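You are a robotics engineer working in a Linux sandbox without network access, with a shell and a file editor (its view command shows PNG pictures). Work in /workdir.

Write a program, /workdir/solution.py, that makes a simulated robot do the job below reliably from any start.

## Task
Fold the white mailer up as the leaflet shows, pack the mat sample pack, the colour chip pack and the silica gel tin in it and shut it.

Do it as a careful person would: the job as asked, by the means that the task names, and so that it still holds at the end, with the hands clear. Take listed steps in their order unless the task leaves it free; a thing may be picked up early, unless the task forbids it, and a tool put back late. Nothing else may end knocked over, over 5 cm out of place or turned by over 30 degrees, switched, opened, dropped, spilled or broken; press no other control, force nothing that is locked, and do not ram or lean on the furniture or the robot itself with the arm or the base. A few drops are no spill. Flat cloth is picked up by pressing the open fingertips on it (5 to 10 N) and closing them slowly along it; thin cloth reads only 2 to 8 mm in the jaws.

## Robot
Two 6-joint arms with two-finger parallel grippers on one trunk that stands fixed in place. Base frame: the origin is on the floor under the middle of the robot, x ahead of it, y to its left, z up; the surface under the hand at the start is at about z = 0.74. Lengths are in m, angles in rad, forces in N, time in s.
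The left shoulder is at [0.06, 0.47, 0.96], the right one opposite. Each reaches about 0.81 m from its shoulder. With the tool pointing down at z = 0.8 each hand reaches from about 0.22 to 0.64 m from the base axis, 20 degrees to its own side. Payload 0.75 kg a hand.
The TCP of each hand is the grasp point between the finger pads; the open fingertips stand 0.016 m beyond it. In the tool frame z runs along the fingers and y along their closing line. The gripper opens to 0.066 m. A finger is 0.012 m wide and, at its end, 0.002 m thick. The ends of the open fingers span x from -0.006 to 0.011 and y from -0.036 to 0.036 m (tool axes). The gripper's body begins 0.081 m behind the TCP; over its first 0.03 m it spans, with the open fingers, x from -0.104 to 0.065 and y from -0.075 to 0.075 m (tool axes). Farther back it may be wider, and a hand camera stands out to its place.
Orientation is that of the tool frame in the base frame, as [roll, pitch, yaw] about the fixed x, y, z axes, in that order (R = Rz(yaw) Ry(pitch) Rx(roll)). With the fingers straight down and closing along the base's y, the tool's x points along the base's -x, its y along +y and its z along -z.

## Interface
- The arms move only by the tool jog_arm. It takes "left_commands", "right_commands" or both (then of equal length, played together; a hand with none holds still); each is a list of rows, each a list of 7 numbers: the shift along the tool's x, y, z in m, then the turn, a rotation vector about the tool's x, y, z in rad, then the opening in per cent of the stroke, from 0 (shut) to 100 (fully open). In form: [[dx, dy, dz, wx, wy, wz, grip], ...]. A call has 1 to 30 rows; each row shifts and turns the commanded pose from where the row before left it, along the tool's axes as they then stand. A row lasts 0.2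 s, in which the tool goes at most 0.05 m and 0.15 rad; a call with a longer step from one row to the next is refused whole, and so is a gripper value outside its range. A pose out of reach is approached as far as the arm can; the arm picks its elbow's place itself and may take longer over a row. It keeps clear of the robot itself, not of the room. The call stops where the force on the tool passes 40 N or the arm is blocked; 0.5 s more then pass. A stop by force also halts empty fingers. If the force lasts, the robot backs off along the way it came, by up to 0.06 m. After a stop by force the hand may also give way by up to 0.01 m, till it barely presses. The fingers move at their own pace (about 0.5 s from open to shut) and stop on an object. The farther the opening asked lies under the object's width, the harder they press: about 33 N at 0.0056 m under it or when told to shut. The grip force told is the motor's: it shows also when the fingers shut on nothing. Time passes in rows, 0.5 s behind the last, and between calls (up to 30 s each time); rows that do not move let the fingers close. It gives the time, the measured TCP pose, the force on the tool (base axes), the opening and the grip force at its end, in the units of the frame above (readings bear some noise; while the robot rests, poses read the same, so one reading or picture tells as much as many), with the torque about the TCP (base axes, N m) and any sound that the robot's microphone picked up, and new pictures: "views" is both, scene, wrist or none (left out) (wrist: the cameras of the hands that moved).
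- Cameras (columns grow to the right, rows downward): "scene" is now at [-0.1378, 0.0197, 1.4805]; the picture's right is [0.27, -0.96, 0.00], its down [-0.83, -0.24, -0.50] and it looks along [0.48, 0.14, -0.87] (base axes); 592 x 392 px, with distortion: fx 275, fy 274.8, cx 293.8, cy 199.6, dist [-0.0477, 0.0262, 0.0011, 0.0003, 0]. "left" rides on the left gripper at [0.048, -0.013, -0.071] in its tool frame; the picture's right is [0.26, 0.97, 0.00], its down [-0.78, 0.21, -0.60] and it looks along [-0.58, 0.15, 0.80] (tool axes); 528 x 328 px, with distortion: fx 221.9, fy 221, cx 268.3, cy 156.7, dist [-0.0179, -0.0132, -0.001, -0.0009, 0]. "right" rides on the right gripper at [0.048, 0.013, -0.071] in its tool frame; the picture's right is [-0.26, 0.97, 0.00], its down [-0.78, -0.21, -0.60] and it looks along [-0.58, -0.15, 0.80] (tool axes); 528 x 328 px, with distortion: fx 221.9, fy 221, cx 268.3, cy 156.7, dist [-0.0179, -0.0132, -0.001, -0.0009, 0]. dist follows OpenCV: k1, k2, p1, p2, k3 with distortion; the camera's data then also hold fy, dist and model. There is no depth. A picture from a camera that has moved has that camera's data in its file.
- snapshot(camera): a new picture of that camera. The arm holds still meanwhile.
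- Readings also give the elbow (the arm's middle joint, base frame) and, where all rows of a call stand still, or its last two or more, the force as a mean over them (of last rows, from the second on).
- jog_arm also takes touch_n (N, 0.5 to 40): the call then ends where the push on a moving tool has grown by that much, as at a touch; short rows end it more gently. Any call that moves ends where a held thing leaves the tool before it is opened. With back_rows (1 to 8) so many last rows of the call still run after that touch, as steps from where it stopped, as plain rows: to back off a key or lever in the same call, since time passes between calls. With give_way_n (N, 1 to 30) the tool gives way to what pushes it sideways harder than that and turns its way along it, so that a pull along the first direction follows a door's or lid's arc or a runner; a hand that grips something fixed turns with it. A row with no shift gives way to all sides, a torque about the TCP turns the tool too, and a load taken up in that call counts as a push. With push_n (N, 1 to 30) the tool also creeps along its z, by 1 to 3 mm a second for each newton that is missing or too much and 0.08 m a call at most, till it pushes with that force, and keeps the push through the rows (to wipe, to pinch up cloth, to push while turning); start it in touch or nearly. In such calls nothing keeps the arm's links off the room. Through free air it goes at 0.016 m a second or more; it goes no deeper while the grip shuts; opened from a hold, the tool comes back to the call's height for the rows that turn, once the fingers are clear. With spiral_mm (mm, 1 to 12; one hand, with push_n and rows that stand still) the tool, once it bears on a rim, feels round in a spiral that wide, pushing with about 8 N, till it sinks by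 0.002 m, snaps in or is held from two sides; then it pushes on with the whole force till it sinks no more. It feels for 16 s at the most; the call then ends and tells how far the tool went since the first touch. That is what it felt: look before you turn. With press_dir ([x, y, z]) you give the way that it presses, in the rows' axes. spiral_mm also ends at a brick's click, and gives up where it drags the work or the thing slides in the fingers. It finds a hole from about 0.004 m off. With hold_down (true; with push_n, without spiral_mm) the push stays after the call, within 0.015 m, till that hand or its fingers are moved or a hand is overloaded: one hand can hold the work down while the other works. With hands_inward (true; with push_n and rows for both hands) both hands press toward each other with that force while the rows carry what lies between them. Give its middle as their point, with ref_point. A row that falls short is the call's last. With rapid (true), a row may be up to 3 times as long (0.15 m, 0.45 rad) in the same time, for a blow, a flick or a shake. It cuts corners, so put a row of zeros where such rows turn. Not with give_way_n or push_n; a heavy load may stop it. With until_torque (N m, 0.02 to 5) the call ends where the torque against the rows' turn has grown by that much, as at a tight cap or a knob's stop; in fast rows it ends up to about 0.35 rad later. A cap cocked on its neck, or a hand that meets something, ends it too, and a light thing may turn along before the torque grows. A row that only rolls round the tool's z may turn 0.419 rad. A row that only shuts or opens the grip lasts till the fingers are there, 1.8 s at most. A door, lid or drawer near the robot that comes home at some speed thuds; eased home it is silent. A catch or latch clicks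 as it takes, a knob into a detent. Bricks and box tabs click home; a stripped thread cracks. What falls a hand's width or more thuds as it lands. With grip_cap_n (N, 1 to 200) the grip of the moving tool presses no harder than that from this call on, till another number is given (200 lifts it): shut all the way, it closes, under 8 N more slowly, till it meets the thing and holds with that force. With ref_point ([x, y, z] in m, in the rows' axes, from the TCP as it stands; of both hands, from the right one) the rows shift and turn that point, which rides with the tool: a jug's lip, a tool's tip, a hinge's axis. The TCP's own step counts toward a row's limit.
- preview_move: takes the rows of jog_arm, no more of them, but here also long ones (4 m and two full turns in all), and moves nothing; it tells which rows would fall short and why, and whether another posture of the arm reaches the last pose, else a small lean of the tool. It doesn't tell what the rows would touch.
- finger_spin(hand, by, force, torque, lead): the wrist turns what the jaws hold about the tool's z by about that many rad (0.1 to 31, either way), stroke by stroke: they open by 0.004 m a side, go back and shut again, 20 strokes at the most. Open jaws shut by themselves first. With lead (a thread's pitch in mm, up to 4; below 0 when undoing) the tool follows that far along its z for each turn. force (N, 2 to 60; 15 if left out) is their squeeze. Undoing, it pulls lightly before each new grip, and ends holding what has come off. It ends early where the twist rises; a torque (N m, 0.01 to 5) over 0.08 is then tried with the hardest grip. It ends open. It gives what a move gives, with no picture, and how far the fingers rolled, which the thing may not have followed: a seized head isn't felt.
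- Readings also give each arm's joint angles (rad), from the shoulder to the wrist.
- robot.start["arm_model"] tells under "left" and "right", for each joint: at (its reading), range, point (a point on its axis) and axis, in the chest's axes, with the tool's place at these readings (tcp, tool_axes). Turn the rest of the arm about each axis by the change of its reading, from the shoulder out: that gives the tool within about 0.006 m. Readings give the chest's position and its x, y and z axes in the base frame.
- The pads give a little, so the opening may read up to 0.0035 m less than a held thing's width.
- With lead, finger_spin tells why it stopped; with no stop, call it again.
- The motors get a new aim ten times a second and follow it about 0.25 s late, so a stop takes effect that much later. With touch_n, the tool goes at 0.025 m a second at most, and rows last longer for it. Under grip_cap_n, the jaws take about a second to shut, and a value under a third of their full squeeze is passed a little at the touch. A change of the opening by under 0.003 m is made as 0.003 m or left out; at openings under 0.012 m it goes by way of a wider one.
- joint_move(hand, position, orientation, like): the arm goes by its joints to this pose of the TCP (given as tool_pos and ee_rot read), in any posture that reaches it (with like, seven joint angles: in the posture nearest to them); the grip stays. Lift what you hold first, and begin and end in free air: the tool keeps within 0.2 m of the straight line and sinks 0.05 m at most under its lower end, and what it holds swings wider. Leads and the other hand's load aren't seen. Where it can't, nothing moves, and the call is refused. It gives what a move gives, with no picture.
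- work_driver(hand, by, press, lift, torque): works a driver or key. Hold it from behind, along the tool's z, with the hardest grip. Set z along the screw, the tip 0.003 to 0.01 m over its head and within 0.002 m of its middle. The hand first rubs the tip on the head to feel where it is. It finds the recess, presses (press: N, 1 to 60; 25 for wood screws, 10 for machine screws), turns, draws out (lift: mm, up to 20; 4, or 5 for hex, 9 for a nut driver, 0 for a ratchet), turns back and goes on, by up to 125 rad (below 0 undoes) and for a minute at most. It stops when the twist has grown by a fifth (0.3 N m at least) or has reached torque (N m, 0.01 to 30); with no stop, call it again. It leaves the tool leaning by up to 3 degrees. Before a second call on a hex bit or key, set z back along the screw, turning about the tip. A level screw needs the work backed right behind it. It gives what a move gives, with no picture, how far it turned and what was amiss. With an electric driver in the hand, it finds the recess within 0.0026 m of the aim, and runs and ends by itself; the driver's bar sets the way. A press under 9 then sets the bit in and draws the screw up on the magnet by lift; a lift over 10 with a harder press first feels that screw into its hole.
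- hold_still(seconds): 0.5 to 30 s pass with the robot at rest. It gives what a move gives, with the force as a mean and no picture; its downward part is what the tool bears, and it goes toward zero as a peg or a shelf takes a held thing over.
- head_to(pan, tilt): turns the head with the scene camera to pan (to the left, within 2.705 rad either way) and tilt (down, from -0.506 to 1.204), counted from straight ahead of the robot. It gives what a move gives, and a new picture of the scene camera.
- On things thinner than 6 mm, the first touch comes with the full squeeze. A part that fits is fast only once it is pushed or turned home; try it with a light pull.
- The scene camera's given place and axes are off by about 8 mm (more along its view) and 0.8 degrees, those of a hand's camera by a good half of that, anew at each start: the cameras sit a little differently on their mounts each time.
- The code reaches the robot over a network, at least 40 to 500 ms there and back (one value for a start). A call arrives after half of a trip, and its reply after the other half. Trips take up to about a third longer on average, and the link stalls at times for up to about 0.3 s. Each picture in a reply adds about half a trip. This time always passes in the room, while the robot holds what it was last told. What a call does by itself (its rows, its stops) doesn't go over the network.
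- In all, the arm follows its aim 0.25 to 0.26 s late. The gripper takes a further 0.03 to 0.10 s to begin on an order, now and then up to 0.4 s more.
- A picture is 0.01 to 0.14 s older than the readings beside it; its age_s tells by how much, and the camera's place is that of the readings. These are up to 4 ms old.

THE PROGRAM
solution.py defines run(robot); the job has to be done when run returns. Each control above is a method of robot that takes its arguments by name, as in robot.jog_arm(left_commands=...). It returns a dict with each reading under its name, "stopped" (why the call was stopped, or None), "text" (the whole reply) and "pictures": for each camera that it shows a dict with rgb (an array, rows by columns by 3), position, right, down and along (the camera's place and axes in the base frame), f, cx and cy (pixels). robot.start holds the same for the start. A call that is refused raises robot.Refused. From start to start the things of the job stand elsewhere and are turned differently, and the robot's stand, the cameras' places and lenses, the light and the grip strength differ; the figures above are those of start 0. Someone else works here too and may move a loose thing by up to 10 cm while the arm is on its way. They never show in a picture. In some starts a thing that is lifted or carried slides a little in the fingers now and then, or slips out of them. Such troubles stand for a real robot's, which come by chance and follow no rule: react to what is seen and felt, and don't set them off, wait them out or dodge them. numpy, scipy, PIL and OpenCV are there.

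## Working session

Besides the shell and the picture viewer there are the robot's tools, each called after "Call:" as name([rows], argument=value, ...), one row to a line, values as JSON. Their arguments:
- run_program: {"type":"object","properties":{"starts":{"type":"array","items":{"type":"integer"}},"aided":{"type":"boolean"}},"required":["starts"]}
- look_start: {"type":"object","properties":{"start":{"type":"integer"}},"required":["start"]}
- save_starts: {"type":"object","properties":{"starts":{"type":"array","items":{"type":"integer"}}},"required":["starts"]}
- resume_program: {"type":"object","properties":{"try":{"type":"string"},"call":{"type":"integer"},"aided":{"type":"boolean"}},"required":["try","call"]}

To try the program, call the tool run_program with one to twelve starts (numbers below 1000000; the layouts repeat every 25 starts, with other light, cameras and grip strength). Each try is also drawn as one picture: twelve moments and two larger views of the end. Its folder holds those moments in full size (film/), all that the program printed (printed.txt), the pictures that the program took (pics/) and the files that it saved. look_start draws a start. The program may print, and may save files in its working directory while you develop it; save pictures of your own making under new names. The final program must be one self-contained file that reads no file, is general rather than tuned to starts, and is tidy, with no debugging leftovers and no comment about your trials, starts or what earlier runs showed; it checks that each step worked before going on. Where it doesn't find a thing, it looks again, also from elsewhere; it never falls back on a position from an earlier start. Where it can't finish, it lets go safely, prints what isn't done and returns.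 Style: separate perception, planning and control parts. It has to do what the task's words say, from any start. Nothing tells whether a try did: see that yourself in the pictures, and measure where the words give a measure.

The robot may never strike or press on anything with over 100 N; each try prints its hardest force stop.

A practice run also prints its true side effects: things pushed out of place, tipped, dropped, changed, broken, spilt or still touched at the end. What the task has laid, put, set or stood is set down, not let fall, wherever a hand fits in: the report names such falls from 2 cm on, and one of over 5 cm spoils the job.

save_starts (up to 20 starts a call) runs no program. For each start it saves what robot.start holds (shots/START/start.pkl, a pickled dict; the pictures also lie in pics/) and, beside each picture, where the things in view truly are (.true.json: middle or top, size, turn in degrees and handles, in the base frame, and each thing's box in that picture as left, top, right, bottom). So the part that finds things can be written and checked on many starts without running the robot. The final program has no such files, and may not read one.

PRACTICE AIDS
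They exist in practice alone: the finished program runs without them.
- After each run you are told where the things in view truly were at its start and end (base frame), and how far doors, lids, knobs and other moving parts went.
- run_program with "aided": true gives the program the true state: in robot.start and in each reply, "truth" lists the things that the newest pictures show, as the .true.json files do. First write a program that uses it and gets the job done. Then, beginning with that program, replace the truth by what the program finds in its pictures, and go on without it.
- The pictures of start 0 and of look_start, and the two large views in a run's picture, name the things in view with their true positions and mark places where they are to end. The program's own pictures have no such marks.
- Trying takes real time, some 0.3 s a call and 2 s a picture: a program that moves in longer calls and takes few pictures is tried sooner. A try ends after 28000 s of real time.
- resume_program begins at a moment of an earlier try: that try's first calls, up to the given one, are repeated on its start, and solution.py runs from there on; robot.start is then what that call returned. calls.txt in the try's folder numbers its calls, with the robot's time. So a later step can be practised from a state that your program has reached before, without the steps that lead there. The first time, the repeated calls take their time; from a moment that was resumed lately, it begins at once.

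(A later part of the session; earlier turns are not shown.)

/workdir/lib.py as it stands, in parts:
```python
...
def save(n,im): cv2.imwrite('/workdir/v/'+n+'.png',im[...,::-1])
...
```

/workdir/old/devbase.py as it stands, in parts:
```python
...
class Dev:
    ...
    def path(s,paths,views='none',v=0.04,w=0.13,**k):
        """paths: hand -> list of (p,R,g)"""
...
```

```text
truly, at the start (base frame, m): white mailer middle [0.356, -0.043, 0.741], turned -142.0 degrees; mat sample pack middle [0.337, -0.43, 0.748], turned -19.0 degrees; white mailer inside top [0.359, -0.046, 0.743], turned -142.0 degrees; colour chip pack middle [0.303, 0.26, 0.748], turned -153.0 degrees; silica gel tin middle [0.55, 0.212, 0.748], turned -124.0 degrees; white mailer left front ear middle [0.399, 0.094, 0.741], turned to -0.0 degrees (shut 90.0, open 0.0); white mailer front wall middle [0.305, 0.022, 0.741], turned to 0.0 degrees (shut 90.0, open 0.0); white mailer right lid wing middle [0.372, -0.24, 0.741], turned to 0.0 degrees (shut 90.0, open 0.0); white mailer lid middle [0.458, -0.173, 0.741], turned to -0.0 degrees (shut 90.0, open 0.0); white mailer right back ear middle [0.314, -0.18, 0.741], turned to 0.0 degrees (shut 90.0, open 0.0); white mailer left outer wall middle [0.458, 0.036, 0.741], turned to -0.0 degrees (shut 90.0, open 0.0); white mailer back wall middle [0.408, -0.109, 0.741], turned to -0.0 degrees (shut 90.0, open 0.0); white mailer tuck flap middle [0.506, -0.234, 0.741], turned to -0.0 degrees (shut 90.0, open 0.0); white mailer left wall top middle [0.484, 0.057, 0.741], turned to 0.0 degrees (shut 90.0, open 0.0); white mailer left inner wall middle [0.511, 0.078, 0.741], turned to 0.0 degrees (shut 90.0, open 0.0); white mailer right outer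 wall middle [0.255, -0.123, 0.741], turned to -0.0 degrees (shut 90.0, open 0.0)
truly, at the end (base frame, m): white mailer left wall top middle [0.415, 0.1, 0.802], turned to 91.3 degrees (shut 90.0, open 0.0); white mailer left front ear middle [0.385, 0.099, 0.771], turned to 89.4 degrees (shut 90.0, open 0.0); white mailer right wall top middle [0.421, -0.09, 0.802], turned to 93.3 degrees (shut 90.0, open 0.0); white mailer left outer wall middle [0.415, 0.103, 0.772], turned to 89.6 degrees (shut 90.0, open 0.0); white mailer left inner wall middle [0.415, 0.096, 0.772], turned to 88.1 degrees (shut 90.0, open 0.0); white mailer left lid wing middle [0.416, 0.092, 0.778], turned to 88.9 degrees (shut 90.0, open 0.0); white mailer right outer wall middle [0.421, -0.094, 0.772], turned to 89.6 degrees (shut 90.0, open 0.0); white mailer right inner wall middle [0.42, -0.087, 0.772], turned to 86.1 degrees (shut 90.0, open 0.0)
truly, parts that move: white mailer left front ear turns from 90 (shut) to 0 (open) degrees: -0 at the start, -27.9 to 132.6 on the way, 89.4 at the end; white mailer front wall turns from 90 (shut) to 0 (open) degrees: 0 at the start, 0 to 146.5 on the way, 89.2 at the end; white mailer right lid wing turns from 90 (shut) to 0 (open) degrees: 0 at the start, 0 to 98.1 on the way, 88.9 at the end; white mailer lid turns from 90 (shut) to 0 (open) degrees: -0 at the start, -63.1 to 91.4 on the way, 91.4 at the end; white mailer right back ear turns from 90 (shut) to 0 (open) degrees: 0 at the start, -30.4 to 136.7 on the way, 89.5 at the end; white mailer left outer wall turns from 90 (shut) to 0 (open) degrees: -0 at the start, -0.2 to 90.4 on the way, 89.6 at the end; white mailer back wall turns from 90 (shut) to 0 (open) degrees: -0 at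 the start, -0.4 to 148.7 on the way, 91.2 at the end; white mailer tuck flap turns from 90 (shut) to 0 (open) degrees: -0 at the start, -0 to 118 on the way, 88.2 at the end
The mailer is packed and shut.

start 508: the program ran to its end; ended at 2186 s after 1165 calls; force stops 0; side effects: none; picture: runs/140_start508/film.png
truly, at the start (base frame, m): white mailer middle [0.353, 0.098, 0.741], turned -87.0 degrees; mat sample pack middle [0.463, -0.273, 0.748], turned 69.0 degrees; white mailer inside top [0.357, 0.098, 0.743], turned -87.0 degrees; colour chip pack middle [0.42, 0.376, 0.748], turned -178.0 degrees; silica gel tin middle [0.547, 0.313, 0.748], turned -76.0 degrees; white mailer left inner wall middle [0.344, 0.294, 0.741], turned to 0.0 degrees (shut 90.0, open 0.0); white mailer left wall top middle [0.346, 0.26, 0.741], turned to 0.0 degrees (shut 90.0, open 0.0); white mailer left outer wall middle [0.347, 0.227, 0.741], turned to -0.0 degrees (shut 90.0, open 0.0); white mailer left back ear middle [0.429, 0.219, 0.741], turned to 0.0 degrees (shut 90.0, open 0.0); white mailer left lid wing middle [0.512, 0.215, 0.741], turned to 0.0 degrees (shut 90.0, open 0.0); white mailer left front ear middle [0.266, 0.212, 0.741], turned to -0.0 degrees (shut 90.0, open 0.0); white mailer right front ear middle [0.277, -0.024, 0.741], turned to -0.0 degrees (shut 90.0, open 0.0); white mailer right outer wall middle [0.359, -0.031, 0.741], turned to -0.0 degrees (shut 90.0, open 0.0); white mailer right wall top middle [0.361, -0.065, 0.741], turned to 0.0 degrees (shut 90.0, open 0.0); white mailer right inner wall middle [0.362, -0.098, 0.741], turned to 0.0 degrees (shut 90.0, open 0.0); white mailer front wall middle [0.27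, 0.094, 0.741], turned to -0.0 degrees (shut 90.0, open 0.0)
truly, at the end (base frame, m): white mailer middle [0.412, -0.007, 0.741], turned -90.0 degrees; white mailer right wall top middle [0.411, -0.102, 0.802], turned to 93.2 degrees (shut 90.0, open 0.0); white mailer right outer wall middle [0.411, -0.105, 0.772], turned to 89.6 degrees (shut 90.0, open 0.0); white mailer right inner wall middle [0.411, -0.098, 0.772], turned to 86.1 degrees (shut 90.0, open 0.0); white mailer left wall top middle [0.412, 0.088, 0.803], turned to 86.6 degrees (shut 90.0, open 0.0); white mailer left front ear middle [0.383, 0.088, 0.771], turned to 89.4 degrees (shut 90.0, open 0.0); white mailer left outer wall middle [0.412, 0.092, 0.772], turned to 89.6 degrees (shut 90.0, open 0.0); white mailer left inner wall middle [0.412, 0.085, 0.773], turned to 92.8 degrees (shut 90.0, open 0.0); white mailer left lid wing middle [0.414, 0.081, 0.778], turned to 88.9 degrees (shut 90.0, open 0.0)
truly, parts that move: white mailer left inner wall turns from 90 (shut) to 0 (open) degrees: 0 at the start, 0 to 112 on the way, 92.8 at the end; white mailer left wall top turns from 90 (shut) to 0 (open) degrees: 0 at the start, 0 to 97.7 on the way, 86.6 at the end; white mailer left outer wall turns from 90 (shut) to 0 (open) degrees: -0 at the start, -0.2 to 90.5 on the way, 89.6 at the end; white mailer left back ear turns from 90 (shut) to 0 (open) degrees: 0 at the start, -37.9 to 140.6 on the way, 89.5 at the end; white mailer left lid wing turns from 90 (shut) to 0 (open) degrees: 0 at the start, -0.2 to 96.8 on the way, 88.9 at the end; white mailer left front ear turns from 90 (shut) to 0 (open) degrees: -0 at the start, -18.7 to 136.2 on the way, 89.4 at the end; white mailer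 right front ear turns from 90 (shut) to 0 (open) degrees: -0 at the start, -18.7 to 135.4 on the way, 89.5 at the end; white mailer right outer wall turns from 90 (shut) to 0 (open) degrees: -0 at the start, -0.1 to 90.4 on the way, 89.6 at the end
Could not raise the back wall: the right hand does not reach all the way.
The mailer is packed and shut.

start 510: the program ran to its end; ended at 2188 s after 1184 calls; force stops 0; side effects: none; picture: runs/140_start510/film.png
truly, at the start (base frame, m): white mailer middle [0.311, -0.034, 0.741], turned -94.0 degrees; mat sample pack middle [0.466, -0.268, 0.748], turned -172.0 degrees; white mailer inside top [0.315, -0.034, 0.743], turned -94.0 degrees; colour chip pack middle [0.396, 0.365, 0.748], turned 145.0 degrees; silica gel tin middle [0.528, 0.152, 0.748], turned -104.0 degrees; white mailer left inner wall middle [0.326, 0.162, 0.741], turned to 0.0 degrees (shut 90.0, open 0.0); white mailer left wall top middle [0.323, 0.129, 0.741], turned to 0.0 degrees (shut 90.0, open 0.0); white mailer left outer wall middle [0.321, 0.095, 0.741], turned to -0.0 degrees (shut 90.0, open 0.0); white mailer left back ear middle [0.401, 0.078, 0.741], turned to 0.0 degrees (shut 90.0, open 0.0); white mailer left front ear middle [0.238, 0.09, 0.741], turned to -0.0 degrees (shut 90.0, open 0.0); white mailer left lid wing middle [0.483, 0.063, 0.741], turned to 0.0 degrees (shut 90.0, open 0.0); white mailer right outer wall middle [0.301, -0.162, 0.741], turned to -0.0 degrees (shut 90.0, open 0.0); white mailer right front ear middle [0.22, -0.145, 0.741], turned to -0.0 degrees (shut 90.0, open 0.0); white mailer front wall middle [0.228, -0.027, 0.741], turned to -0.0 degrees (shut 90.0, open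 0.0); white mailer right wall top middle [0.298, -0.196, 0.741], turned to 0.0 degrees (shut 90.0, open 0.0); white mailer back wall middle [0.394, -0.04, 0.741], turned to -0.0 degrees (shut 90.0, open 0.0)
truly, at the end (base frame, m): white mailer right wall top middle [0.427, -0.095, 0.803], turned to 85.3 degrees (shut 90.0, open 0.0); white mailer left wall top middle [0.414, 0.095, 0.803], turned to 84.4 degrees (shut 90.0, open 0.0); white mailer left front ear middle [0.384, 0.092, 0.771], turned to 89.5 degrees (shut 90.0, open 0.0); white mailer right outer wall middle [0.428, -0.099, 0.772], turned to 89.6 degrees (shut 90.0, open 0.0); white mailer left outer wall middle [0.413, 0.098, 0.772], turned to 89.6 degrees (shut 90.0, open 0.0); white mailer right inner wall middle [0.427, -0.092, 0.773], turned to 94.1 degrees (shut 90.0, open 0.0); white mailer left inner wall middle [0.414, 0.091, 0.773], turned to 95.0 degrees (shut 90.0, open 0.0); white mailer left lid wing middle [0.415, 0.087, 0.778], turned to 89.0 degrees (shut 90.0, open 0.0)
truly, parts that move: white mailer left inner wall turns from 90 (shut) to 0 (open) degrees: 0 at the start, 0 to 111.4 on the way, 95 at the end; white mailer left wall top turns from 90 (shut) to 0 (open) degrees: 0 at the start, -0.5 to 93.2 on the way, 84.4 at the end; white mailer left outer wall turns from 90 (shut) to 0 (open) degrees: -0 at the start, -0.2 to 90.9 on the way, 89.6 at the end; white mailer left back ear turns from 90 (shut) to 0 (open) degrees: 0 at the start, -27.8 to 139.9 on the way, 89.5 at the end; white mailer left front ear turns from 90 (shut) to 0 (open) degrees: -0 at the start, -18.2 to 133.3 on the way, 89.5 at the end; white mailer left lid wing turns from 90 (shut) to 0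 (open) degrees: 0 at the start, 0 to 96 on the way, 89 at the end; white mailer right outer wall turns from 90 (shut) to 0 (open) degrees: -0 at the start, -0.2 to 90.4 on the way, 89.6 at the end; white mailer right front ear turns from 90 (shut) to 0 (open) degrees: -0 at the start, -18.2 to 140.4 on the way, 89.5 at the end
The mailer is packed and shut.

start 511: the program ran to its end; ended at 2669 s after 1289 calls; force stops 0; side effects: none; picture: runs/140_start511/film.png
truly, at the start (base frame, m): white mailer middle [0.343, 0.028, 0.741], turned -139.0 degrees; mat sample pack middle [0.356, -0.311, 0.748], turned 77.0 degrees; white mailer inside top [0.345, 0.025, 0.743], turned -139.0 degrees; colour chip pack middle [0.338, 0.248, 0.748], turned 172.0 degrees; silica gel tin middle [0.543, 0.305, 0.748], turned -175.0 degrees; white mailer left front ear middle [0.379, 0.167, 0.741], turned to -0.0 degrees (shut 90.0, open 0.0); white mailer left wall top middle [0.466, 0.134, 0.741], turned to 0.0 degrees (shut 90.0, open 0.0); white mailer left inner wall middle [0.492, 0.156, 0.741], turned to 0.0 degrees (shut 90.0, open 0.0); white mailer left outer wall middle [0.441, 0.112, 0.741], turned to -0.0 degrees (shut 90.0, open 0.0); white mailer right outer wall middle [0.245, -0.056, 0.741], turned to -0.0 degrees (shut 90.0, open 0.0); white mailer right back ear middle [0.306, -0.111, 0.741], turned to 0.0 degrees (shut 90.0, open 0.0); white mailer right wall top middle [0.219, -0.078, 0.741], turned to 0.0 degrees (shut 90.0, open 0.0); white mailer right inner wall middle [0.194, -0.1, 0.741], turned to 0.0 degrees (shut 90.0, open 0.0); white mailer front wall middle [0.289, 0.091, 0.741], turned to 0.0 degrees (shut 90.0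, open 0.0); white mailer right front ear middle [0.2, 0.013, 0.741], turned to -0.0 degrees (shut 90.0, open 0.0); white mailer right lid wing middle [0.367, -0.168, 0.741], turned to 0.0 degrees (shut 90.0, open 0.0)
truly, at the end (base frame, m): white mailer left wall top middle [0.411, 0.092, 0.803], turned to 85.2 degrees (shut 90.0, open 0.0); white mailer right wall top middle [0.416, -0.099, 0.803], turned to 80.7 degrees (shut 90.0, open 0.0); white mailer left front ear middle [0.381, 0.091, 0.771], turned to 89.4 degrees (shut 90.0, open 0.0); white mailer left outer wall middle [0.411, 0.095, 0.772], turned to 89.6 degrees (shut 90.0, open 0.0); white mailer right inner wall middle [0.416, -0.095, 0.774], turned to 98.6 degrees (shut 90.0, open 0.0); white mailer left lid wing middle [0.413, 0.084, 0.778], turned to 88.9 degrees (shut 90.0, open 0.0)
truly, parts that move: white mailer left front ear turns from 90 (shut) to 0 (open) degrees: -0 at the start, -29.1 to 127.2 on the way, 89.4 at the end; white mailer left wall top turns from 90 (shut) to 0 (open) degrees: 0 at the start, -0.6 to 98 on the way, 85.2 at the end; white mailer left inner wall turns from 90 (shut) to 0 (open) degrees: 0 at the start, 0 to 110.7 on the way, 94.2 at the end; white mailer left outer wall turns from 90 (shut) to 0 (open) degrees: -0 at the start, -0.2 to 90.4 on the way, 89.6 at the end; white mailer right outer wall turns from 90 (shut) to 0 (open) degrees: -0 at the start, -0.2 to 90.4 on the way, 89.6 at the end; white mailer right back ear turns from 90 (shut) to 0 (open) degrees: 0 at the start, -30.4 to 138.3 on the way, 89.5 at the end; white mailer right wall top turns from 90 (shut) to 0 (open) degrees: 0 at the start, 0 to 98.3 on the way, 80.7 at the end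; white mailer right inner wall turns from 90 (shut) to 0 (open) degrees: 0 at the start, 0 to 110.1 on the way, 98.6 at the end
Could not raise the back wall: the right hand does not reach all the way.
The mailer is packed and shut.

start 514: the program ran to its end; ended at 1957 s after 1180 calls; force stops 1, the hardest at 40 N; side effects: none; picture: runs/140_start514/film.png
truly, at the start (base frame, m): white mailer middle [0.374, 0.02, 0.741], turned -101.0 degrees; mat sample pack middle [0.541, -0.278, 0.748], turned -102.0 degrees; white mailer inside top [0.378, 0.019, 0.743], turned -101.0 degrees; colour chip pack middle [0.347, 0.344, 0.748], turned 88.0 degrees; silica gel tin middle [0.512, 0.252, 0.748], turned 140.0 degrees; white mailer right outer wall middle [0.349, -0.106, 0.741], turned to -0.0 degrees (shut 90.0, open 0.0); white mailer right wall top middle [0.343, -0.14, 0.741], turned to 0.0 degrees (shut 90.0, open 0.0); white mailer right front ear middle [0.272, -0.08, 0.741], turned to -0.0 degrees (shut 90.0, open 0.0); white mailer right inner wall middle [0.337, -0.172, 0.741], turned to 0.0 degrees (shut 90.0, open 0.0); white mailer right back ear middle [0.432, -0.111, 0.741], turned to 0.0 degrees (shut 90.0, open 0.0); white mailer front wall middle [0.293, 0.036, 0.741], turned to -0.0 degrees (shut 90.0, open 0.0); white mailer back wall middle [0.456, 0.004, 0.741], turned to -0.0 degrees (shut 90.0, open 0.0); white mailer left inner wall middle [0.412, 0.213, 0.741], turned to 0.0 degrees (shut 90.0, open 0.0); white mailer left wall top middle [0.405, 0.18, 0.741], turned to 0.0 degrees (shut 90.0, open 0.0); white mailer left front ear middle [0.317, 0.152, 0.741], turned to -0.0 degrees (shut 90.0, open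 0.0); white mailer right lid wing middle [0.515, -0.119, 0.741], turned to 0.0 degrees (shut 90.0, open 0.0)
truly, at the end (base frame, m): white mailer right wall top middle [0.418, -0.104, 0.803], turned to 86.3 degrees (shut 90.0, open 0.0); white mailer right outer wall middle [0.418, -0.107, 0.772], turned to 89.6 degrees (shut 90.0, open 0.0); white mailer left wall top middle [0.416, 0.086, 0.803], turned to 88.4 degrees (shut 90.0, open 0.0); white mailer right inner wall middle [0.418, -0.1, 0.773], turned to 93.0 degrees (shut 90.0, open 0.0); white mailer left front ear middle [0.386, 0.086, 0.771], turned to 89.4 degrees (shut 90.0, open 0.0); white mailer left outer wall middle [0.416, 0.09, 0.772], turned to 89.5 degrees (shut 90.0, open 0.0); white mailer left inner wall middle [0.416, 0.083, 0.773], turned to 91.0 degrees (shut 90.0, open 0.0); white mailer left lid wing middle [0.417, 0.079, 0.778], turned to 89.0 degrees (shut 90.0, open 0.0)
truly, parts that move: white mailer right outer wall turns from 90 (shut) to 0 (open) degrees: -0 at the start, -0.1 to 90.4 on the way, 89.6 at the end; white mailer right wall top turns from 90 (shut) to 0 (open) degrees: 0 at the start, -0.2 to 98.4 on the way, 86.3 at the end; white mailer right front ear turns from 90 (shut) to 0 (open) degrees: -0 at the start, -27.9 to 139 on the way, 89.4 at the end; white mailer right inner wall turns from 90 (shut) to 0 (open) degrees: 0 at the start, 0 to 106.7 on the way, 93 at the end; white mailer right back ear turns from 90 (shut) to 0 (open) degrees: 0 at the start, -28 to 139.5 on the way, 89.5 at the end; white mailer front wall turns from 90 (shut) to 0 (open) degrees: -0 at the start, -0 to 146.7 on the way, 89.2 at the end; white mailer back wall turns from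 90 (shut) to 0 (open) degrees: -0 at the start, -0.5 to 148.2 on the way, 91.2 at the end; white mailer left inner wall turns from 90 (shut) to 0 (open) degrees: 0 at the start, -0.1 to 109.9 on the way, 91 at the end
Could not set aside the silica gel tin: the silica gel tin is not where it was.
Could not raise the front wall: a move ended early: stopped in row 1 (left hand): the force on the tool passed its limit at 40 N (the readings are from after the stop); the commanded pose is now the measured one.
The mailer is packed and shut.

start 518: the program ran to its end; ended at 2280 s after 1079 calls; force stops 0; side effects: none; picture: runs/140_start518/film.png
truly, at the start (base frame, m): white mailer middle [0.352, 0.003, 0.741], turned -94.0 degrees; mat sample pack middle [0.623, -0.295, 0.748], turned 3.0 degrees; white mailer inside top [0.356, 0.003, 0.743], turned -94.0 degrees; colour chip pack middle [0.281, 0.351, 0.748], turned 123.0 degrees; silica gel tin middle [0.416, 0.298, 0.748], turned 15.0 degrees; white mailer right outer wall middle [0.342, -0.125, 0.741], turned to -0.0 degrees (shut 90.0, open 0.0); white mailer right wall top middle [0.34, -0.159, 0.741], turned to 0.0 degrees (shut 90.0, open 0.0); white mailer right front ear middle [0.262, -0.108, 0.741], turned to -0.0 degrees (shut 90.0, open 0.0); white mailer right back ear middle [0.424, -0.12, 0.741], turned to 0.0 degrees (shut 90.0, open 0.0); white mailer right inner wall middle [0.337, -0.192, 0.741], turned to 0.0 degrees (shut 90.0, open 0.0); white mailer front wall middle [0.269, 0.009, 0.741], turned to 0.0 degrees (shut 90.0, open 0.0); white mailer back wall middle [0.435, -0.003, 0.741], turned to -0.0 degrees (shut 90.0, open 0.0); white mailer left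 inner wall middle [0.366, 0.199, 0.741], turned to 0.0 degrees (shut 90.0, open 0.0); white mailer right lid wing middle [0.508, -0.118, 0.741], turned to 0.0 degrees (shut 90.0, open 0.0); white mailer left wall top middle [0.364, 0.166, 0.741], turned to 0.0 degrees (shut 90.0, open 0.0); white mailer left outer wall middle [0.361, 0.132, 0.741], turned to -0.0 degrees (shut 90.0, open 0.0)
truly, at the end (base frame, m): white mailer left wall top middle [0.406, 0.1, 0.802], turned to 90.5 degrees (shut 90.0, open 0.0); white mailer right wall top middle [0.425, -0.089, 0.803], turned to 88.7 degrees (shut 90.0, open 0.0); white mailer left front ear middle [0.376, 0.097, 0.771], turned to 89.4 degrees (shut 90.0, open 0.0); white mailer left outer wall middle [0.405, 0.103, 0.772], turned to 89.5 degrees (shut 90.0, open 0.0); white mailer right outer wall middle [0.425, -0.093, 0.772], turned to 89.5 degrees (shut 90.0, open 0.0); white mailer left inner wall middle [0.406, 0.096, 0.772], turned to 88.9 degrees (shut 90.0, open 0.0); white mailer left lid wing middle [0.408, 0.092, 0.778], turned to 89.0 degrees (shut 90.0, open 0.0); white mailer right inner wall middle [0.424, -0.086, 0.773], turned to 90.7 degrees (shut 90.0, open 0.0)
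truly, parts that move: white mailer right outer wall turns from 90 (shut) to 0 (open) degrees: -0 at the start, -0.1 to 90.4 on the way, 89.5 at the end; white mailer right wall top turns from 90 (shut) to 0 (open) degrees: 0 at the start, 0 to 98.4 on the way, 88.7 at the end; white mailer right front ear turns from 90 (shut) to 0 (open) degrees: -0 at the start, -22.2 to 138.1 on the way, 89.4 at the end; white mailer right back ear turns from 90 (shut) to 0 (open) degrees: 0 at the start, -26.5 to 141.3 on the way, 89.5 at the end; white mailer right inner wall turns from 90 (shut) to 0 (open) degrees: 0 at the start, 0 to 110.5 on the way, 90.7 at the end; white mailer front wall turns from 90 (shut) to 0 (open) degrees: 0 at the start, 0 to 144.4 on the way, 89.3 at the end; white mailer back wall turns from 90 (shut) to 0 (open) degrees: -0 at the start, -0.4 to 147.2 on the way, 91.1 at the end; white mailer left inner wall turns from 90 (shut) to 0 (open) degrees: 0 at the start, 0 to 110.3 on the way, 88.9 at the end
The mailer is packed and shut.
```

```bash
cd /workdir && ls runs/140_start500 runs/140_start500/film; ls runs/140_start500/pics | tail -20; cat mont.py
```

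```text
runs/140_start500:
calls.txt
film
film.png
pics
printed.txt
solution.py

runs/140_start500/film:
00_0s.png
01_52s.png
02_112s.png
03_161s.png
04_273s.png
05_433s.png
06_669s.png
07_863s.png
08_1064s.png
09_1308s.png
10_1711s.png
11_2040s.png
929_right.json
929_right.png
931_right.json
931_right.png
935_right.json
935_right.png
937_right.json
937_right.png
956_right.json
956_right.png
960_left.json
960_left.png
962_left.json
962_left.png
980_left.json
980_left.png
984_left.json
984_left.png
986_left.json
986_left.png
import sys,glob
from PIL import Image, ImageDraw
# mont.py out cols scale files...
out,cols,sc=sys.argv[1],int(sys.argv[2]),float(sys.argv[3])
fs=sys.argv[4:]
ims=[Image.open(f).convert('RGB') for f in fs]
w=int(max(i.width for i in ims)*sc);h=int(max(i.height for i in ims)*sc)
W=Image.new('RGB',(w*cols,h*((len(ims)+cols-1)//cols)))
for j,(f,i) in enumerate(zip(fs,ims)):
    i=i.resize((int(i.width*sc),int(i.height*sc)),Image.LANCZOS)
    ImageDraw.Draw(i).text((3,3),f.split('/')[-1][:-4],fill=(255,255,0))
    W.paste(i,((j%cols)*w,(j//cols)*h))
W.save(out)
```

View /workdir/runs/140_start502/film.png

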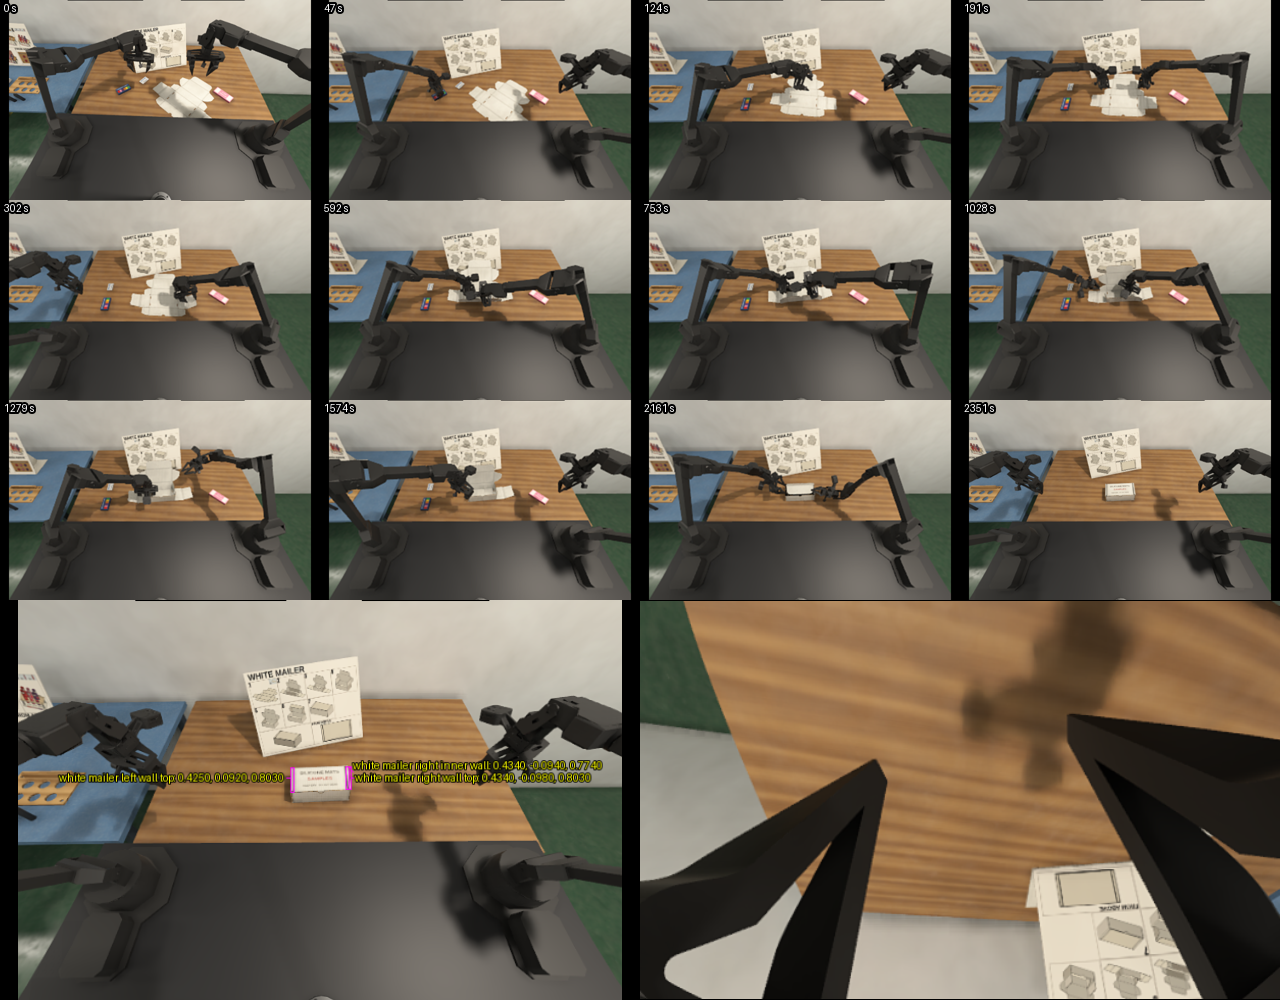

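```bash
cd /workdir && cat > ends.py <<'E'
import sys,glob,re,json,os
import numpy as np
from PIL import Image, ImageDraw
run=sys.argv[1]
dirs=sorted(glob.glob(f'runs/{run}_start*'))
for d in dirs[:1]:
    fs=sorted(glob.glob(d+'/pics/*.png'),key=lambda f:int(os.path.basename(f).split('_')[0]))
    print([os.path.basename(f)[:-4] for f in fs[-45:]])
E
python ends.py 140; tail -5 runs/140_start500/calls.txt | cut -c1-200; sed -n 161,182p src/e_job.py; sed -n 237,250p src/e_job.py; sed -n 348,390p src/e_job.py
```

```text
['793_left', '795_left', '797_right', '799_right', '821_left', '823_left', '826_right', '828_right', '859_left', '861_left', '864_right', '866_right', '924_left', '926_left', '929_right', '931_right', '935_right', '937_right', '956_right', '960_left', '962_left', '980_left', '984_left', '986_left', '1006_left', '1026_left', '1028_left', '1031_right', '1033_right', '1054_right', '1057_right', '1060_left', '1062_left', '1082_left', '1084_left', '1088_right', '1090_right', '1142_right', '1144_right', '1146_left', '1148_left', '1160_right', '1162_right', '1164_left', '1166_left']
1100 2032.4 s snapshot
1101 2034.4 s joint_move
1102 2034.6 s snapshot
1103 2037.8 s joint_move
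1104 2039.6 s joint_move
    def survey(self, *shapes):
        """Measure the mailer's pose and folds; it should be near one of the given shapes."""
        fixed = {name + MARK[s]: fold for s in self.locked for name, fold in LOCKED_SIDE.items()}
        fixed |= dict([('front', 89.5), ('back', 90.5)][:len(self.locked)])
        shapes, self.lost = [shape.folded(fixed) for shape in shapes or [self.box]], True
        for attempt in range(3):
            if attempt or self.calibrated < 2:
                found = self.locate(shapes)
                shapes = [shape.placed(found.x, found.y, found.yaw) for shape in shapes]
            if self.calibrated < 2:
                self.box, self.lost = found, False
                return
            hands = sorted(SIDE, key=lambda hand: np.linalg.norm(self.arms[hand].pose[0] - shapes[0].origin))
            views = [self.look_from(hand, shapes[0].at([-25 * SIDE[hand], 15, 30]), swing, 80, 0, 0.29)
                     for hand in hands for swing in (-29, 10)]
            views = [view for view in views if view]
            fit = views and track(views, shapes, fixed)
            if fit and fit.share > (0.45, 0.4, 0.33)[attempt]:
                self.box, self.lost = fit.mailer, False
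                return
        raise Trouble('the mailer cannot be made out')

    def stack_top(self):
        """The height at which the next pack will lie in the box."""
        return TABLE + (CARD + sum(PACK_SIZES[name][2] for name in self.packed)) * MM

    def look_into_box(self, hand, name):
        """The pose of a pack in the box, on top of those before it, or None."""
        self.park(OTHER[hand])
        view = self.look_down(hand, self.box.at([10 * SIDE[hand], 0, 30]), 0.21, 84, 98)
        return view and find_in_box(view, self.box, name, self.stack_top, self.packed.values())

    def check_packed(self, hand, name):
        pack = self.look_into_box(hand, name)
        if pack is None:
            raise Trouble(f'the {name} is not to be seen in the box')
def put_in(work, name):
    """Lay a pack in the box, on top of those that are in it."""
    pack, box, hands = work.packs[name], work.box, work.hands
    hand, first = nearer_hand(pack), not work.packed
    along = [np.clip(box.local(under.origin)[0], -20, 20) for under in work.packed.values()]
    target = Pack(name, *box.at([along[-1] if along else 0, 2, 0])[:2], box.yaw, work.stack_top)
    work.park(OTHER[hand])
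    steepest = 10 if first else 20
    if not plan_carry(surroundings(work, hand, pack), pack, target, steepest):
        if not plan_carry(open_air(hand), handiest(pack, hand), target, steepest):
            raise Trouble('the box stands awkwardly')
        return set_aside(work, name, work_area([box]))
    lay = pick_up(work, hand, name, target, steepest)
    lay = lay.but(UP * (11 if first else 1) * MM, axes=turn(box.axes[:, 0] * np.radians(2)) @ lay.axes)
    above = lay.but(UP * (TABLE + 0.095 - lay.tip[2]))
    beside = above.but(box.axes[:, 0] * (-SIDE[hand] * (0.135 + pack.size[0] / 2) - box.local(lay.tip)[0] * MM))
    carry(work, hand, pack, beside.but(-UP * 0.065))
    work.loading = hand
    hands.go(hand, beside, above, above.but(-UP * 0.015), pace=0.025)
    hands.settle(hand, 2 * MM)
    check_grip(work.arms[hand], pack)
    hands.go(hand, lay, pace=0.008)
    hands.settle(hand, 2 * MM)
    opened = lay.but(opening=pack.size[1] + (3 if first else 7) * MM)
    hands.go(hand, opened, opened, grip_cap_n=200)
    hands.go(hand, above.but(UP * 0.025, opening=opened.opening), pace=0.012)
    work.check_packed(hand, name)


def tamp(work, hand):
    """Sweep over a side wall and down behind it, so that a pack which has caught on the wall lies down."""
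    box, s = work.box, -SIDE[hand]
    height, axes = (work.stack_top - TABLE) / MM + 19, sided(box, s, 180, 90, 0)
    outside, inside, down = (Goal(box.at([x * s, 0, z]), axes, 0.0) for x, z in ((175, 71), (64, 71), (60, height)))
    work.travel(hand, outside.but(UP * 0.06), outside, inside, down)
    work.hands.go(hand, outside.but(UP * 0.06), outside, pace=0.012)
    work.hands.settle(hand)
    work.hands.go(hand, inside, pace=0.008)
    with suppress(Trouble):
        work.hands.go(hand, down, pace=0.005, touch_n=10)
    work.hands.go(hand, inside.but(UP * 0.05), pace=0.012)
```

```bash
cd /workdir && cat > ends.py <<'E'
import sys,glob,os
from PIL import Image, ImageDraw
run=sys.argv[1]
dirs=sorted(glob.glob(f'runs/{run}_start*'))
cells=[]
for d in dirs:
    fs=sorted([f for f in glob.glob(d+'/pics/*.png') if 'scene' not in f],key=lambda f:int(os.path.basename(f).split('_')[0]))
    n=[int(os.path.basename(f).split('_')[0]) for f in fs]
    groups=[[0]]
    for i in range(1,len(n)):
        groups[-1].append(i) if n[i]-n[i-1]<=5 else groups.append([i])
    k=max(j for j,g in enumerate(groups) if len(g)<4)
    for f in (fs[groups[k][-1]],fs[groups[-1][-1]]):
        im=Image.open(f).convert('RGB').crop((110,20,430,260)).resize((256,192),Image.LANCZOS)
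        ImageDraw.Draw(im).text((3,3),d.split('start')[1]+' '+os.path.basename(f)[:-4],fill=(255,255,0))
        cells.append(im)
W=Image.new('RGB',(256*6,192*((len(cells)+5)//6)))
for j,c in enumerate(cells): W.paste(c,((j%6)*256,(j//6)*192))
W.save('ends.png')
E
python ends.py 140
```

```text
(no output)
```

View /workdir/ends.png

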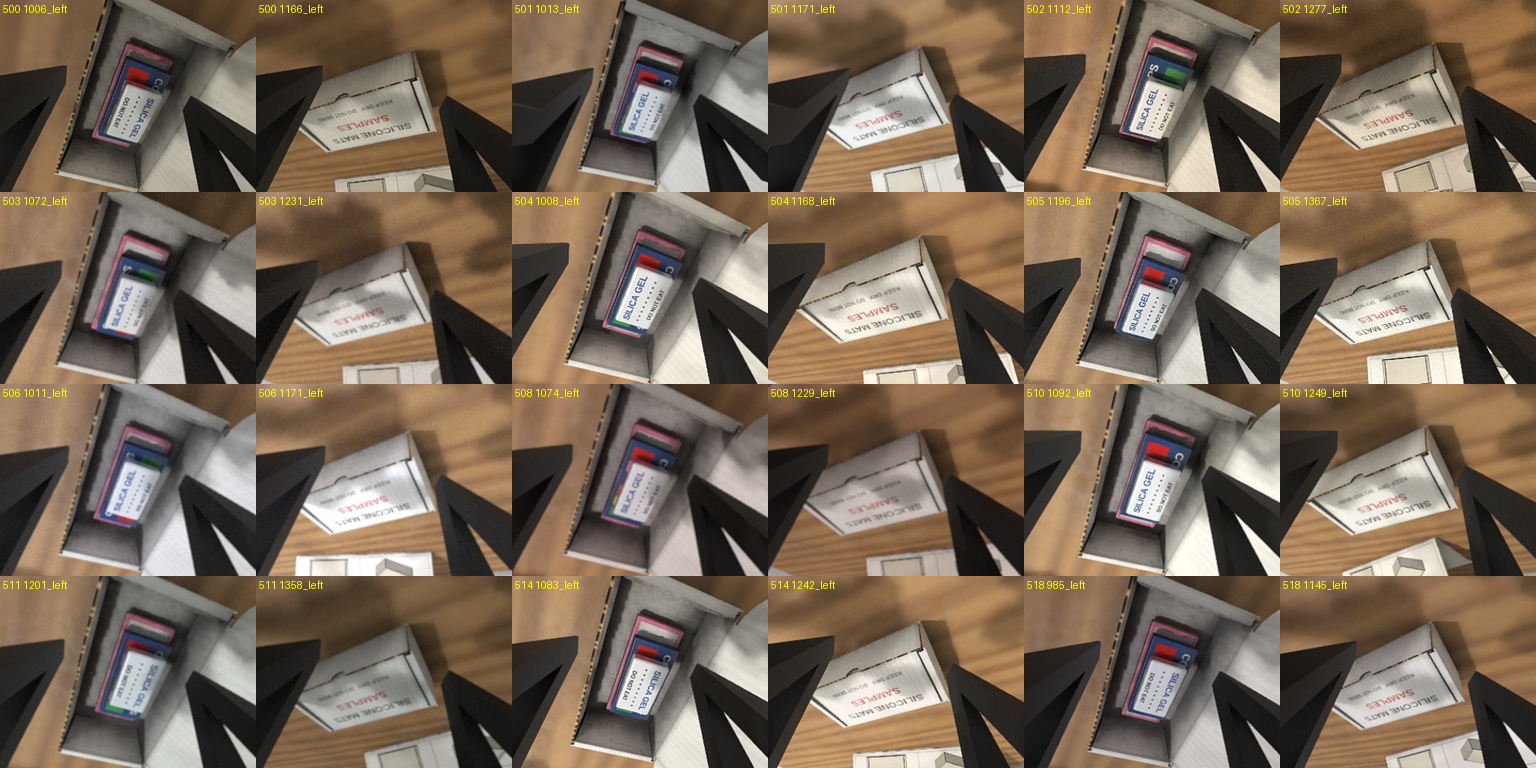

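Call:
run_program(starts=[507,509,512,513,515,516,517,519,520,521,522,523], aided=false)

```text
start 507: the program ran to its end; ended at 1969 s after 1149 calls; force stops 0; side effects: none; picture: runs/141_start507/film.png
truly, at the start (base frame, m): white mailer middle [0.354, 0.041, 0.741], turned -92.0 degrees; mat sample pack middle [0.621, -0.254, 0.748], turned 118.0 degrees; white mailer inside top [0.358, 0.041, 0.743], turned -92.0 degrees; colour chip pack middle [0.417, 0.331, 0.748], turned -97.0 degrees; silica gel tin middle [0.554, 0.305, 0.748], turned -56.0 degrees; white mailer left wall top middle [0.359, 0.204, 0.741], turned to 0.0 degrees (shut 90.0, open 0.0); white mailer left inner wall middle [0.36, 0.237, 0.741], turned to 0.0 degrees (shut 90.0, open 0.0); white mailer left outer wall middle [0.358, 0.17, 0.741], turned to -0.0 degrees (shut 90.0, open 0.0); white mailer left back ear middle [0.439, 0.156, 0.741], turned to 0.0 degrees (shut 90.0, open 0.0); white mailer left front ear middle [0.276, 0.161, 0.741], turned to -0.0 degrees (shut 90.0, open 0.0); white mailer left lid wing middle [0.522, 0.145, 0.741], turned to 0.0 degrees (shut 90.0, open 0.0); white mailer back wall middle [0.438, 0.038, 0.741], turned to -0.0 degrees (shut 90.0, open 0.0); white mailer front wall middle [0.272, 0.043, 0.741], turned to -0.0 degrees (shut 90.0, open 0.0); white mailer right front ear middle [0.269, -0.075, 0.741], turned to -0.0 degrees (shut 90.0, open 0.0); white mailer right outer wall middle [0.351, -0.088, 0.741], turned to -0.0 degrees (shut 90.0, open 0.0); white mailer right wall top middle [0.35, -0.122, 0.741], turned to 0.0 degrees (shut 90.0, open 0.0)
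truly, at the end (base frame, m): white mailer right wall top middle [0.417, -0.092, 0.802], turned to 91.6 degrees (shut 90.0, open 0.0); white mailer left wall top middle [0.412, 0.098, 0.803], turned to 87.2 degrees (shut 90.0, open 0.0); white mailer left front ear middle [0.382, 0.097, 0.771], turned to 89.4 degrees (shut 90.0, open 0.0); white mailer left outer wall middle [0.412, 0.101, 0.772], turned to 89.6 degrees (shut 90.0, open 0.0); white mailer right inner wall middle [0.417, -0.089, 0.772], turned to 87.7 degrees (shut 90.0, open 0.0); white mailer left lid wing middle [0.414, 0.09, 0.778], turned to 88.9 degrees (shut 90.0, open 0.0)
truly, parts that move: white mailer left wall top turns from 90 (shut) to 0 (open) degrees: 0 at the start, -0.1 to 98.3 on the way, 87.2 at the end; white mailer left inner wall turns from 90 (shut) to 0 (open) degrees: 0 at the start, 0 to 110.6 on the way, 92.2 at the end; white mailer left outer wall turns from 90 (shut) to 0 (open) degrees: -0 at the start, -0.2 to 90.6 on the way, 89.6 at the end; white mailer left back ear turns from 90 (shut) to 0 (open) degrees: 0 at the start, -30.9 to 140.5 on the way, 89.5 at the end; white mailer left front ear turns from 90 (shut) to 0 (open) degrees: -0 at the start, -25.2 to 132.1 on the way, 89.4 at the end; white mailer left lid wing turns from 90 (shut) to 0 (open) degrees: 0 at the start, -0.4 to 95.8 on the way, 88.9 at the end; white mailer back wall turns from 90 (shut) to 0 (open) degrees: -0 at the start, -0.5 to 148.9 on the way, 91.2 at the end; white mailer front wall turns from 90 (shut) to 0 (open) degrees: -0 at the start, -0 to 145.4 on the way, 89.2 at the end
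Could not set aside the colour chip pack: the colour chip pack is not where it was.
Could not set aside the mat sample pack: the mat sample pack cannot be gripped where it lies.
The mailer is packed and shut.

start 509: the program ran to its end; ended at 2212 s after 1268 calls; force stops 0; side effects: none; picture: runs/141_start509/film.png
truly, at the start (base frame, m): white mailer middle [0.319, -0.071, 0.741], turned -99.0 degrees; mat sample pack middle [0.496, -0.332, 0.748], turned 89.0 degrees; white mailer inside top [0.323, -0.071, 0.743], turned -99.0 degrees; colour chip pack middle [0.458, 0.301, 0.748], turned 87.0 degrees; silica gel tin middle [0.563, 0.183, 0.748], turned 127.0 degrees; white mailer right back ear middle [0.38, -0.2, 0.741], turned to 0.0 degrees (shut 90.0, open 0.0); white mailer left inner wall middle [0.351, 0.123, 0.741], turned to 0.0 degrees (shut 90.0, open 0.0); white mailer right outer wall middle [0.298, -0.198, 0.741], turned to -0.0 degrees (shut 90.0, open 0.0); white mailer right lid wing middle [0.464, -0.205, 0.741], turned to 0.0 degrees (shut 90.0, open 0.0); white mailer right wall top middle [0.292, -0.231, 0.741], turned to 0.0 degrees (shut 90.0, open 0.0); white mailer left wall top middle [0.346, 0.09, 0.741], turned to 0.0 degrees (shut 90.0, open 0.0); white mailer back wall middle [0.401, -0.084, 0.741], turned to -0.0 degrees (shut 90.0, open 0.0); white mailer right inner wall middle [0.287, -0.264, 0.741], turned to 0.0 degrees (shut 90.0, open 0.0); white mailer left outer wall middle [0.34, 0.057, 0.741], turned to -0.0 degrees (shut 90.0, open 0.0); white mailer lid middle [0.481, -0.097, 0.741], turned to -0.0 degrees (shut 90.0, open 0.0); white mailer left back ear middle [0.419, 0.032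, 0.741], turned to 0.0 degrees (shut 90.0, open 0.0)
truly, at the end (base frame, m): white mailer left wall top middle [0.437, 0.095, 0.803], turned to 90.3 degrees (shut 90.0, open 0.0); white mailer right wall top middle [0.449, -0.095, 0.803], turned to 81.1 degrees (shut 90.0, open 0.0); white mailer left front ear middle [0.407, 0.093, 0.771], turned to 89.4 degrees (shut 90.0, open 0.0); white mailer left outer wall middle [0.437, 0.098, 0.772], turned to 89.5 degrees (shut 90.0, open 0.0); white mailer left lid wing middle [0.439, 0.087, 0.778], turned to 89.0 degrees (shut 90.0, open 0.0); white mailer right inner wall middle [0.449, -0.092, 0.774], turned to 98.2 degrees (shut 90.0, open 0.0)
truly, parts that move: white mailer right back ear turns from 90 (shut) to 0 (open) degrees: 0 at the start, -26 to 143.1 on the way, 89.5 at the end; white mailer left inner wall turns from 90 (shut) to 0 (open) degrees: 0 at the start, 0 to 111.3 on the way, 89 at the end; white mailer right outer wall turns from 90 (shut) to 0 (open) degrees: -0 at the start, -0.2 to 90.4 on the way, 89.6 at the end; white mailer right lid wing turns from 90 (shut) to 0 (open) degrees: 0 at the start, 0 to 97.7 on the way, 89 at the end; white mailer right wall top turns from 90 (shut) to 0 (open) degrees: 0 at the start, -0.1 to 98.4 on the way, 81.1 at the end; white mailer left wall top turns from 90 (shut) to 0 (open) degrees: 0 at the start, -0.5 to 94.9 on the way, 90.3 at the end; white mailer back wall turns from 90 (shut) to 0 (open) degrees: -0 at the start, -0.4 to 147.1 on the way, 91.2 at the end; white mailer right inner wall turns from 90 (shut) to 0 (open) degrees: 0 at the start, 0 to 111 on the way, 98.2 at the end
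The mailer is packed and shut.

start 512: the program ran to its end; ended at 2011 s after 1173 calls; force stops 0; side effects: none; picture: runs/141_start512/film.png
truly, at the start (base frame, m): white mailer middle [0.364, -0.024, 0.741], turned -20.0 degrees; mat sample pack middle [0.386, -0.34, 0.748], turned -8.0 degrees; white mailer inside top [0.365, -0.021, 0.743], turned -20.0 degrees; colour chip pack middle [0.227, 0.161, 0.748], turned 173.0 degrees; silica gel tin middle [0.252, 0.241, 0.748], turned -155.0 degrees; white mailer left lid wing middle [0.317, 0.168, 0.741], turned to 0.0 degrees (shut 90.0, open 0.0); white mailer lid middle [0.42, 0.13, 0.741], turned to -0.0 degrees (shut 90.0, open 0.0); white mailer tuck flap middle [0.446, 0.203, 0.741], turned to -0.0 degrees (shut 90.0, open 0.0); white mailer front wall middle [0.335, -0.102, 0.741], turned to 0.0 degrees (shut 90.0, open 0.0); white mailer back wall middle [0.392, 0.054, 0.741], turned to -0.0 degrees (shut 90.0, open 0.0); white mailer left back ear middle [0.28, 0.093, 0.741], turned to 0.0 degrees (shut 90.0, open 0.0); white mailer right front ear middle [0.447, -0.141, 0.741], turned to -0.0 degrees (shut 90.0, open 0.0); white mailer left front ear middle [0.225, -0.061, 0.741], turned to -0.0 degrees (shut 90.0, open 0.0); white mailer right lid wing middle [0.522, 0.093, 0.741], turned to 0.0 degrees (shut 90.0, open 0.0); white mailer right outer wall middle [0.485, -0.068, 0.741], turned to -0.0 degrees (shut 90.0, open 0.0); white mailer left outer wall middle [0.242, 0.02, 0.741], turned to -0.0 degrees (shut 90.0, open 0.0)
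truly, at the end (base frame, m): white mailer right wall top middle [0.421, -0.101, 0.802], turned to 93.3 degrees (shut 90.0, open 0.0); white mailer left wall top middle [0.416, 0.09, 0.803], turned to 88.6 degrees (shut 90.0, open 0.0); white mailer left front ear middle [0.386, 0.089, 0.771], turned to 89.4 degrees (shut 90.0, open 0.0); white mailer right inner wall middle [0.421, -0.097, 0.772], turned to 86.0 degrees (shut 90.0, open 0.0); white mailer left outer wall middle [0.416, 0.093, 0.772], turned to 89.5 degrees (shut 90.0, open 0.0); white mailer left lid wing middle [0.417, 0.082, 0.778], turned to 89.0 degrees (shut 90.0, open 0.0)
truly, parts that move: white mailer left lid wing turns from 90 (shut) to 0 (open) degrees: 0 at the start, 0 to 97 on the way, 89 at the end; white mailer lid turns from 90 (shut) to 0 (open) degrees: -0 at the start, -63.1 to 91.5 on the way, 91.5 at the end; white mailer tuck flap turns from 90 (shut) to 0 (open) degrees: -0 at the start, -0.4 to 117.8 on the way, 88.1 at the end; white mailer front wall turns from 90 (shut) to 0 (open) degrees: 0 at the start, 0 to 145.9 on the way, 89.3 at the end; white mailer back wall turns from 90 (shut) to 0 (open) degrees: -0 at the start, -0.4 to 147.8 on the way, 91.1 at the end; white mailer left back ear turns from 90 (shut) to 0 (open) degrees: 0 at the start, -27.8 to 139.4 on the way, 89.5 at the end; white mailer right front ear turns from 90 (shut) to 0 (open) degrees: -0 at the start, -26.6 to 137.1 on the way, 89.5 at the end; white mailer left front ear turns from 90 (shut) to 0 (open) degrees: -0 at the start, -26.6 to 132.1 on the way, 89.4 at the end
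The mailer is packed and shut.

start 513: the program ran to its end; ended at 2007 s after 1151 calls; force stops 0; side effects: none; picture: runs/141_start513/film.png
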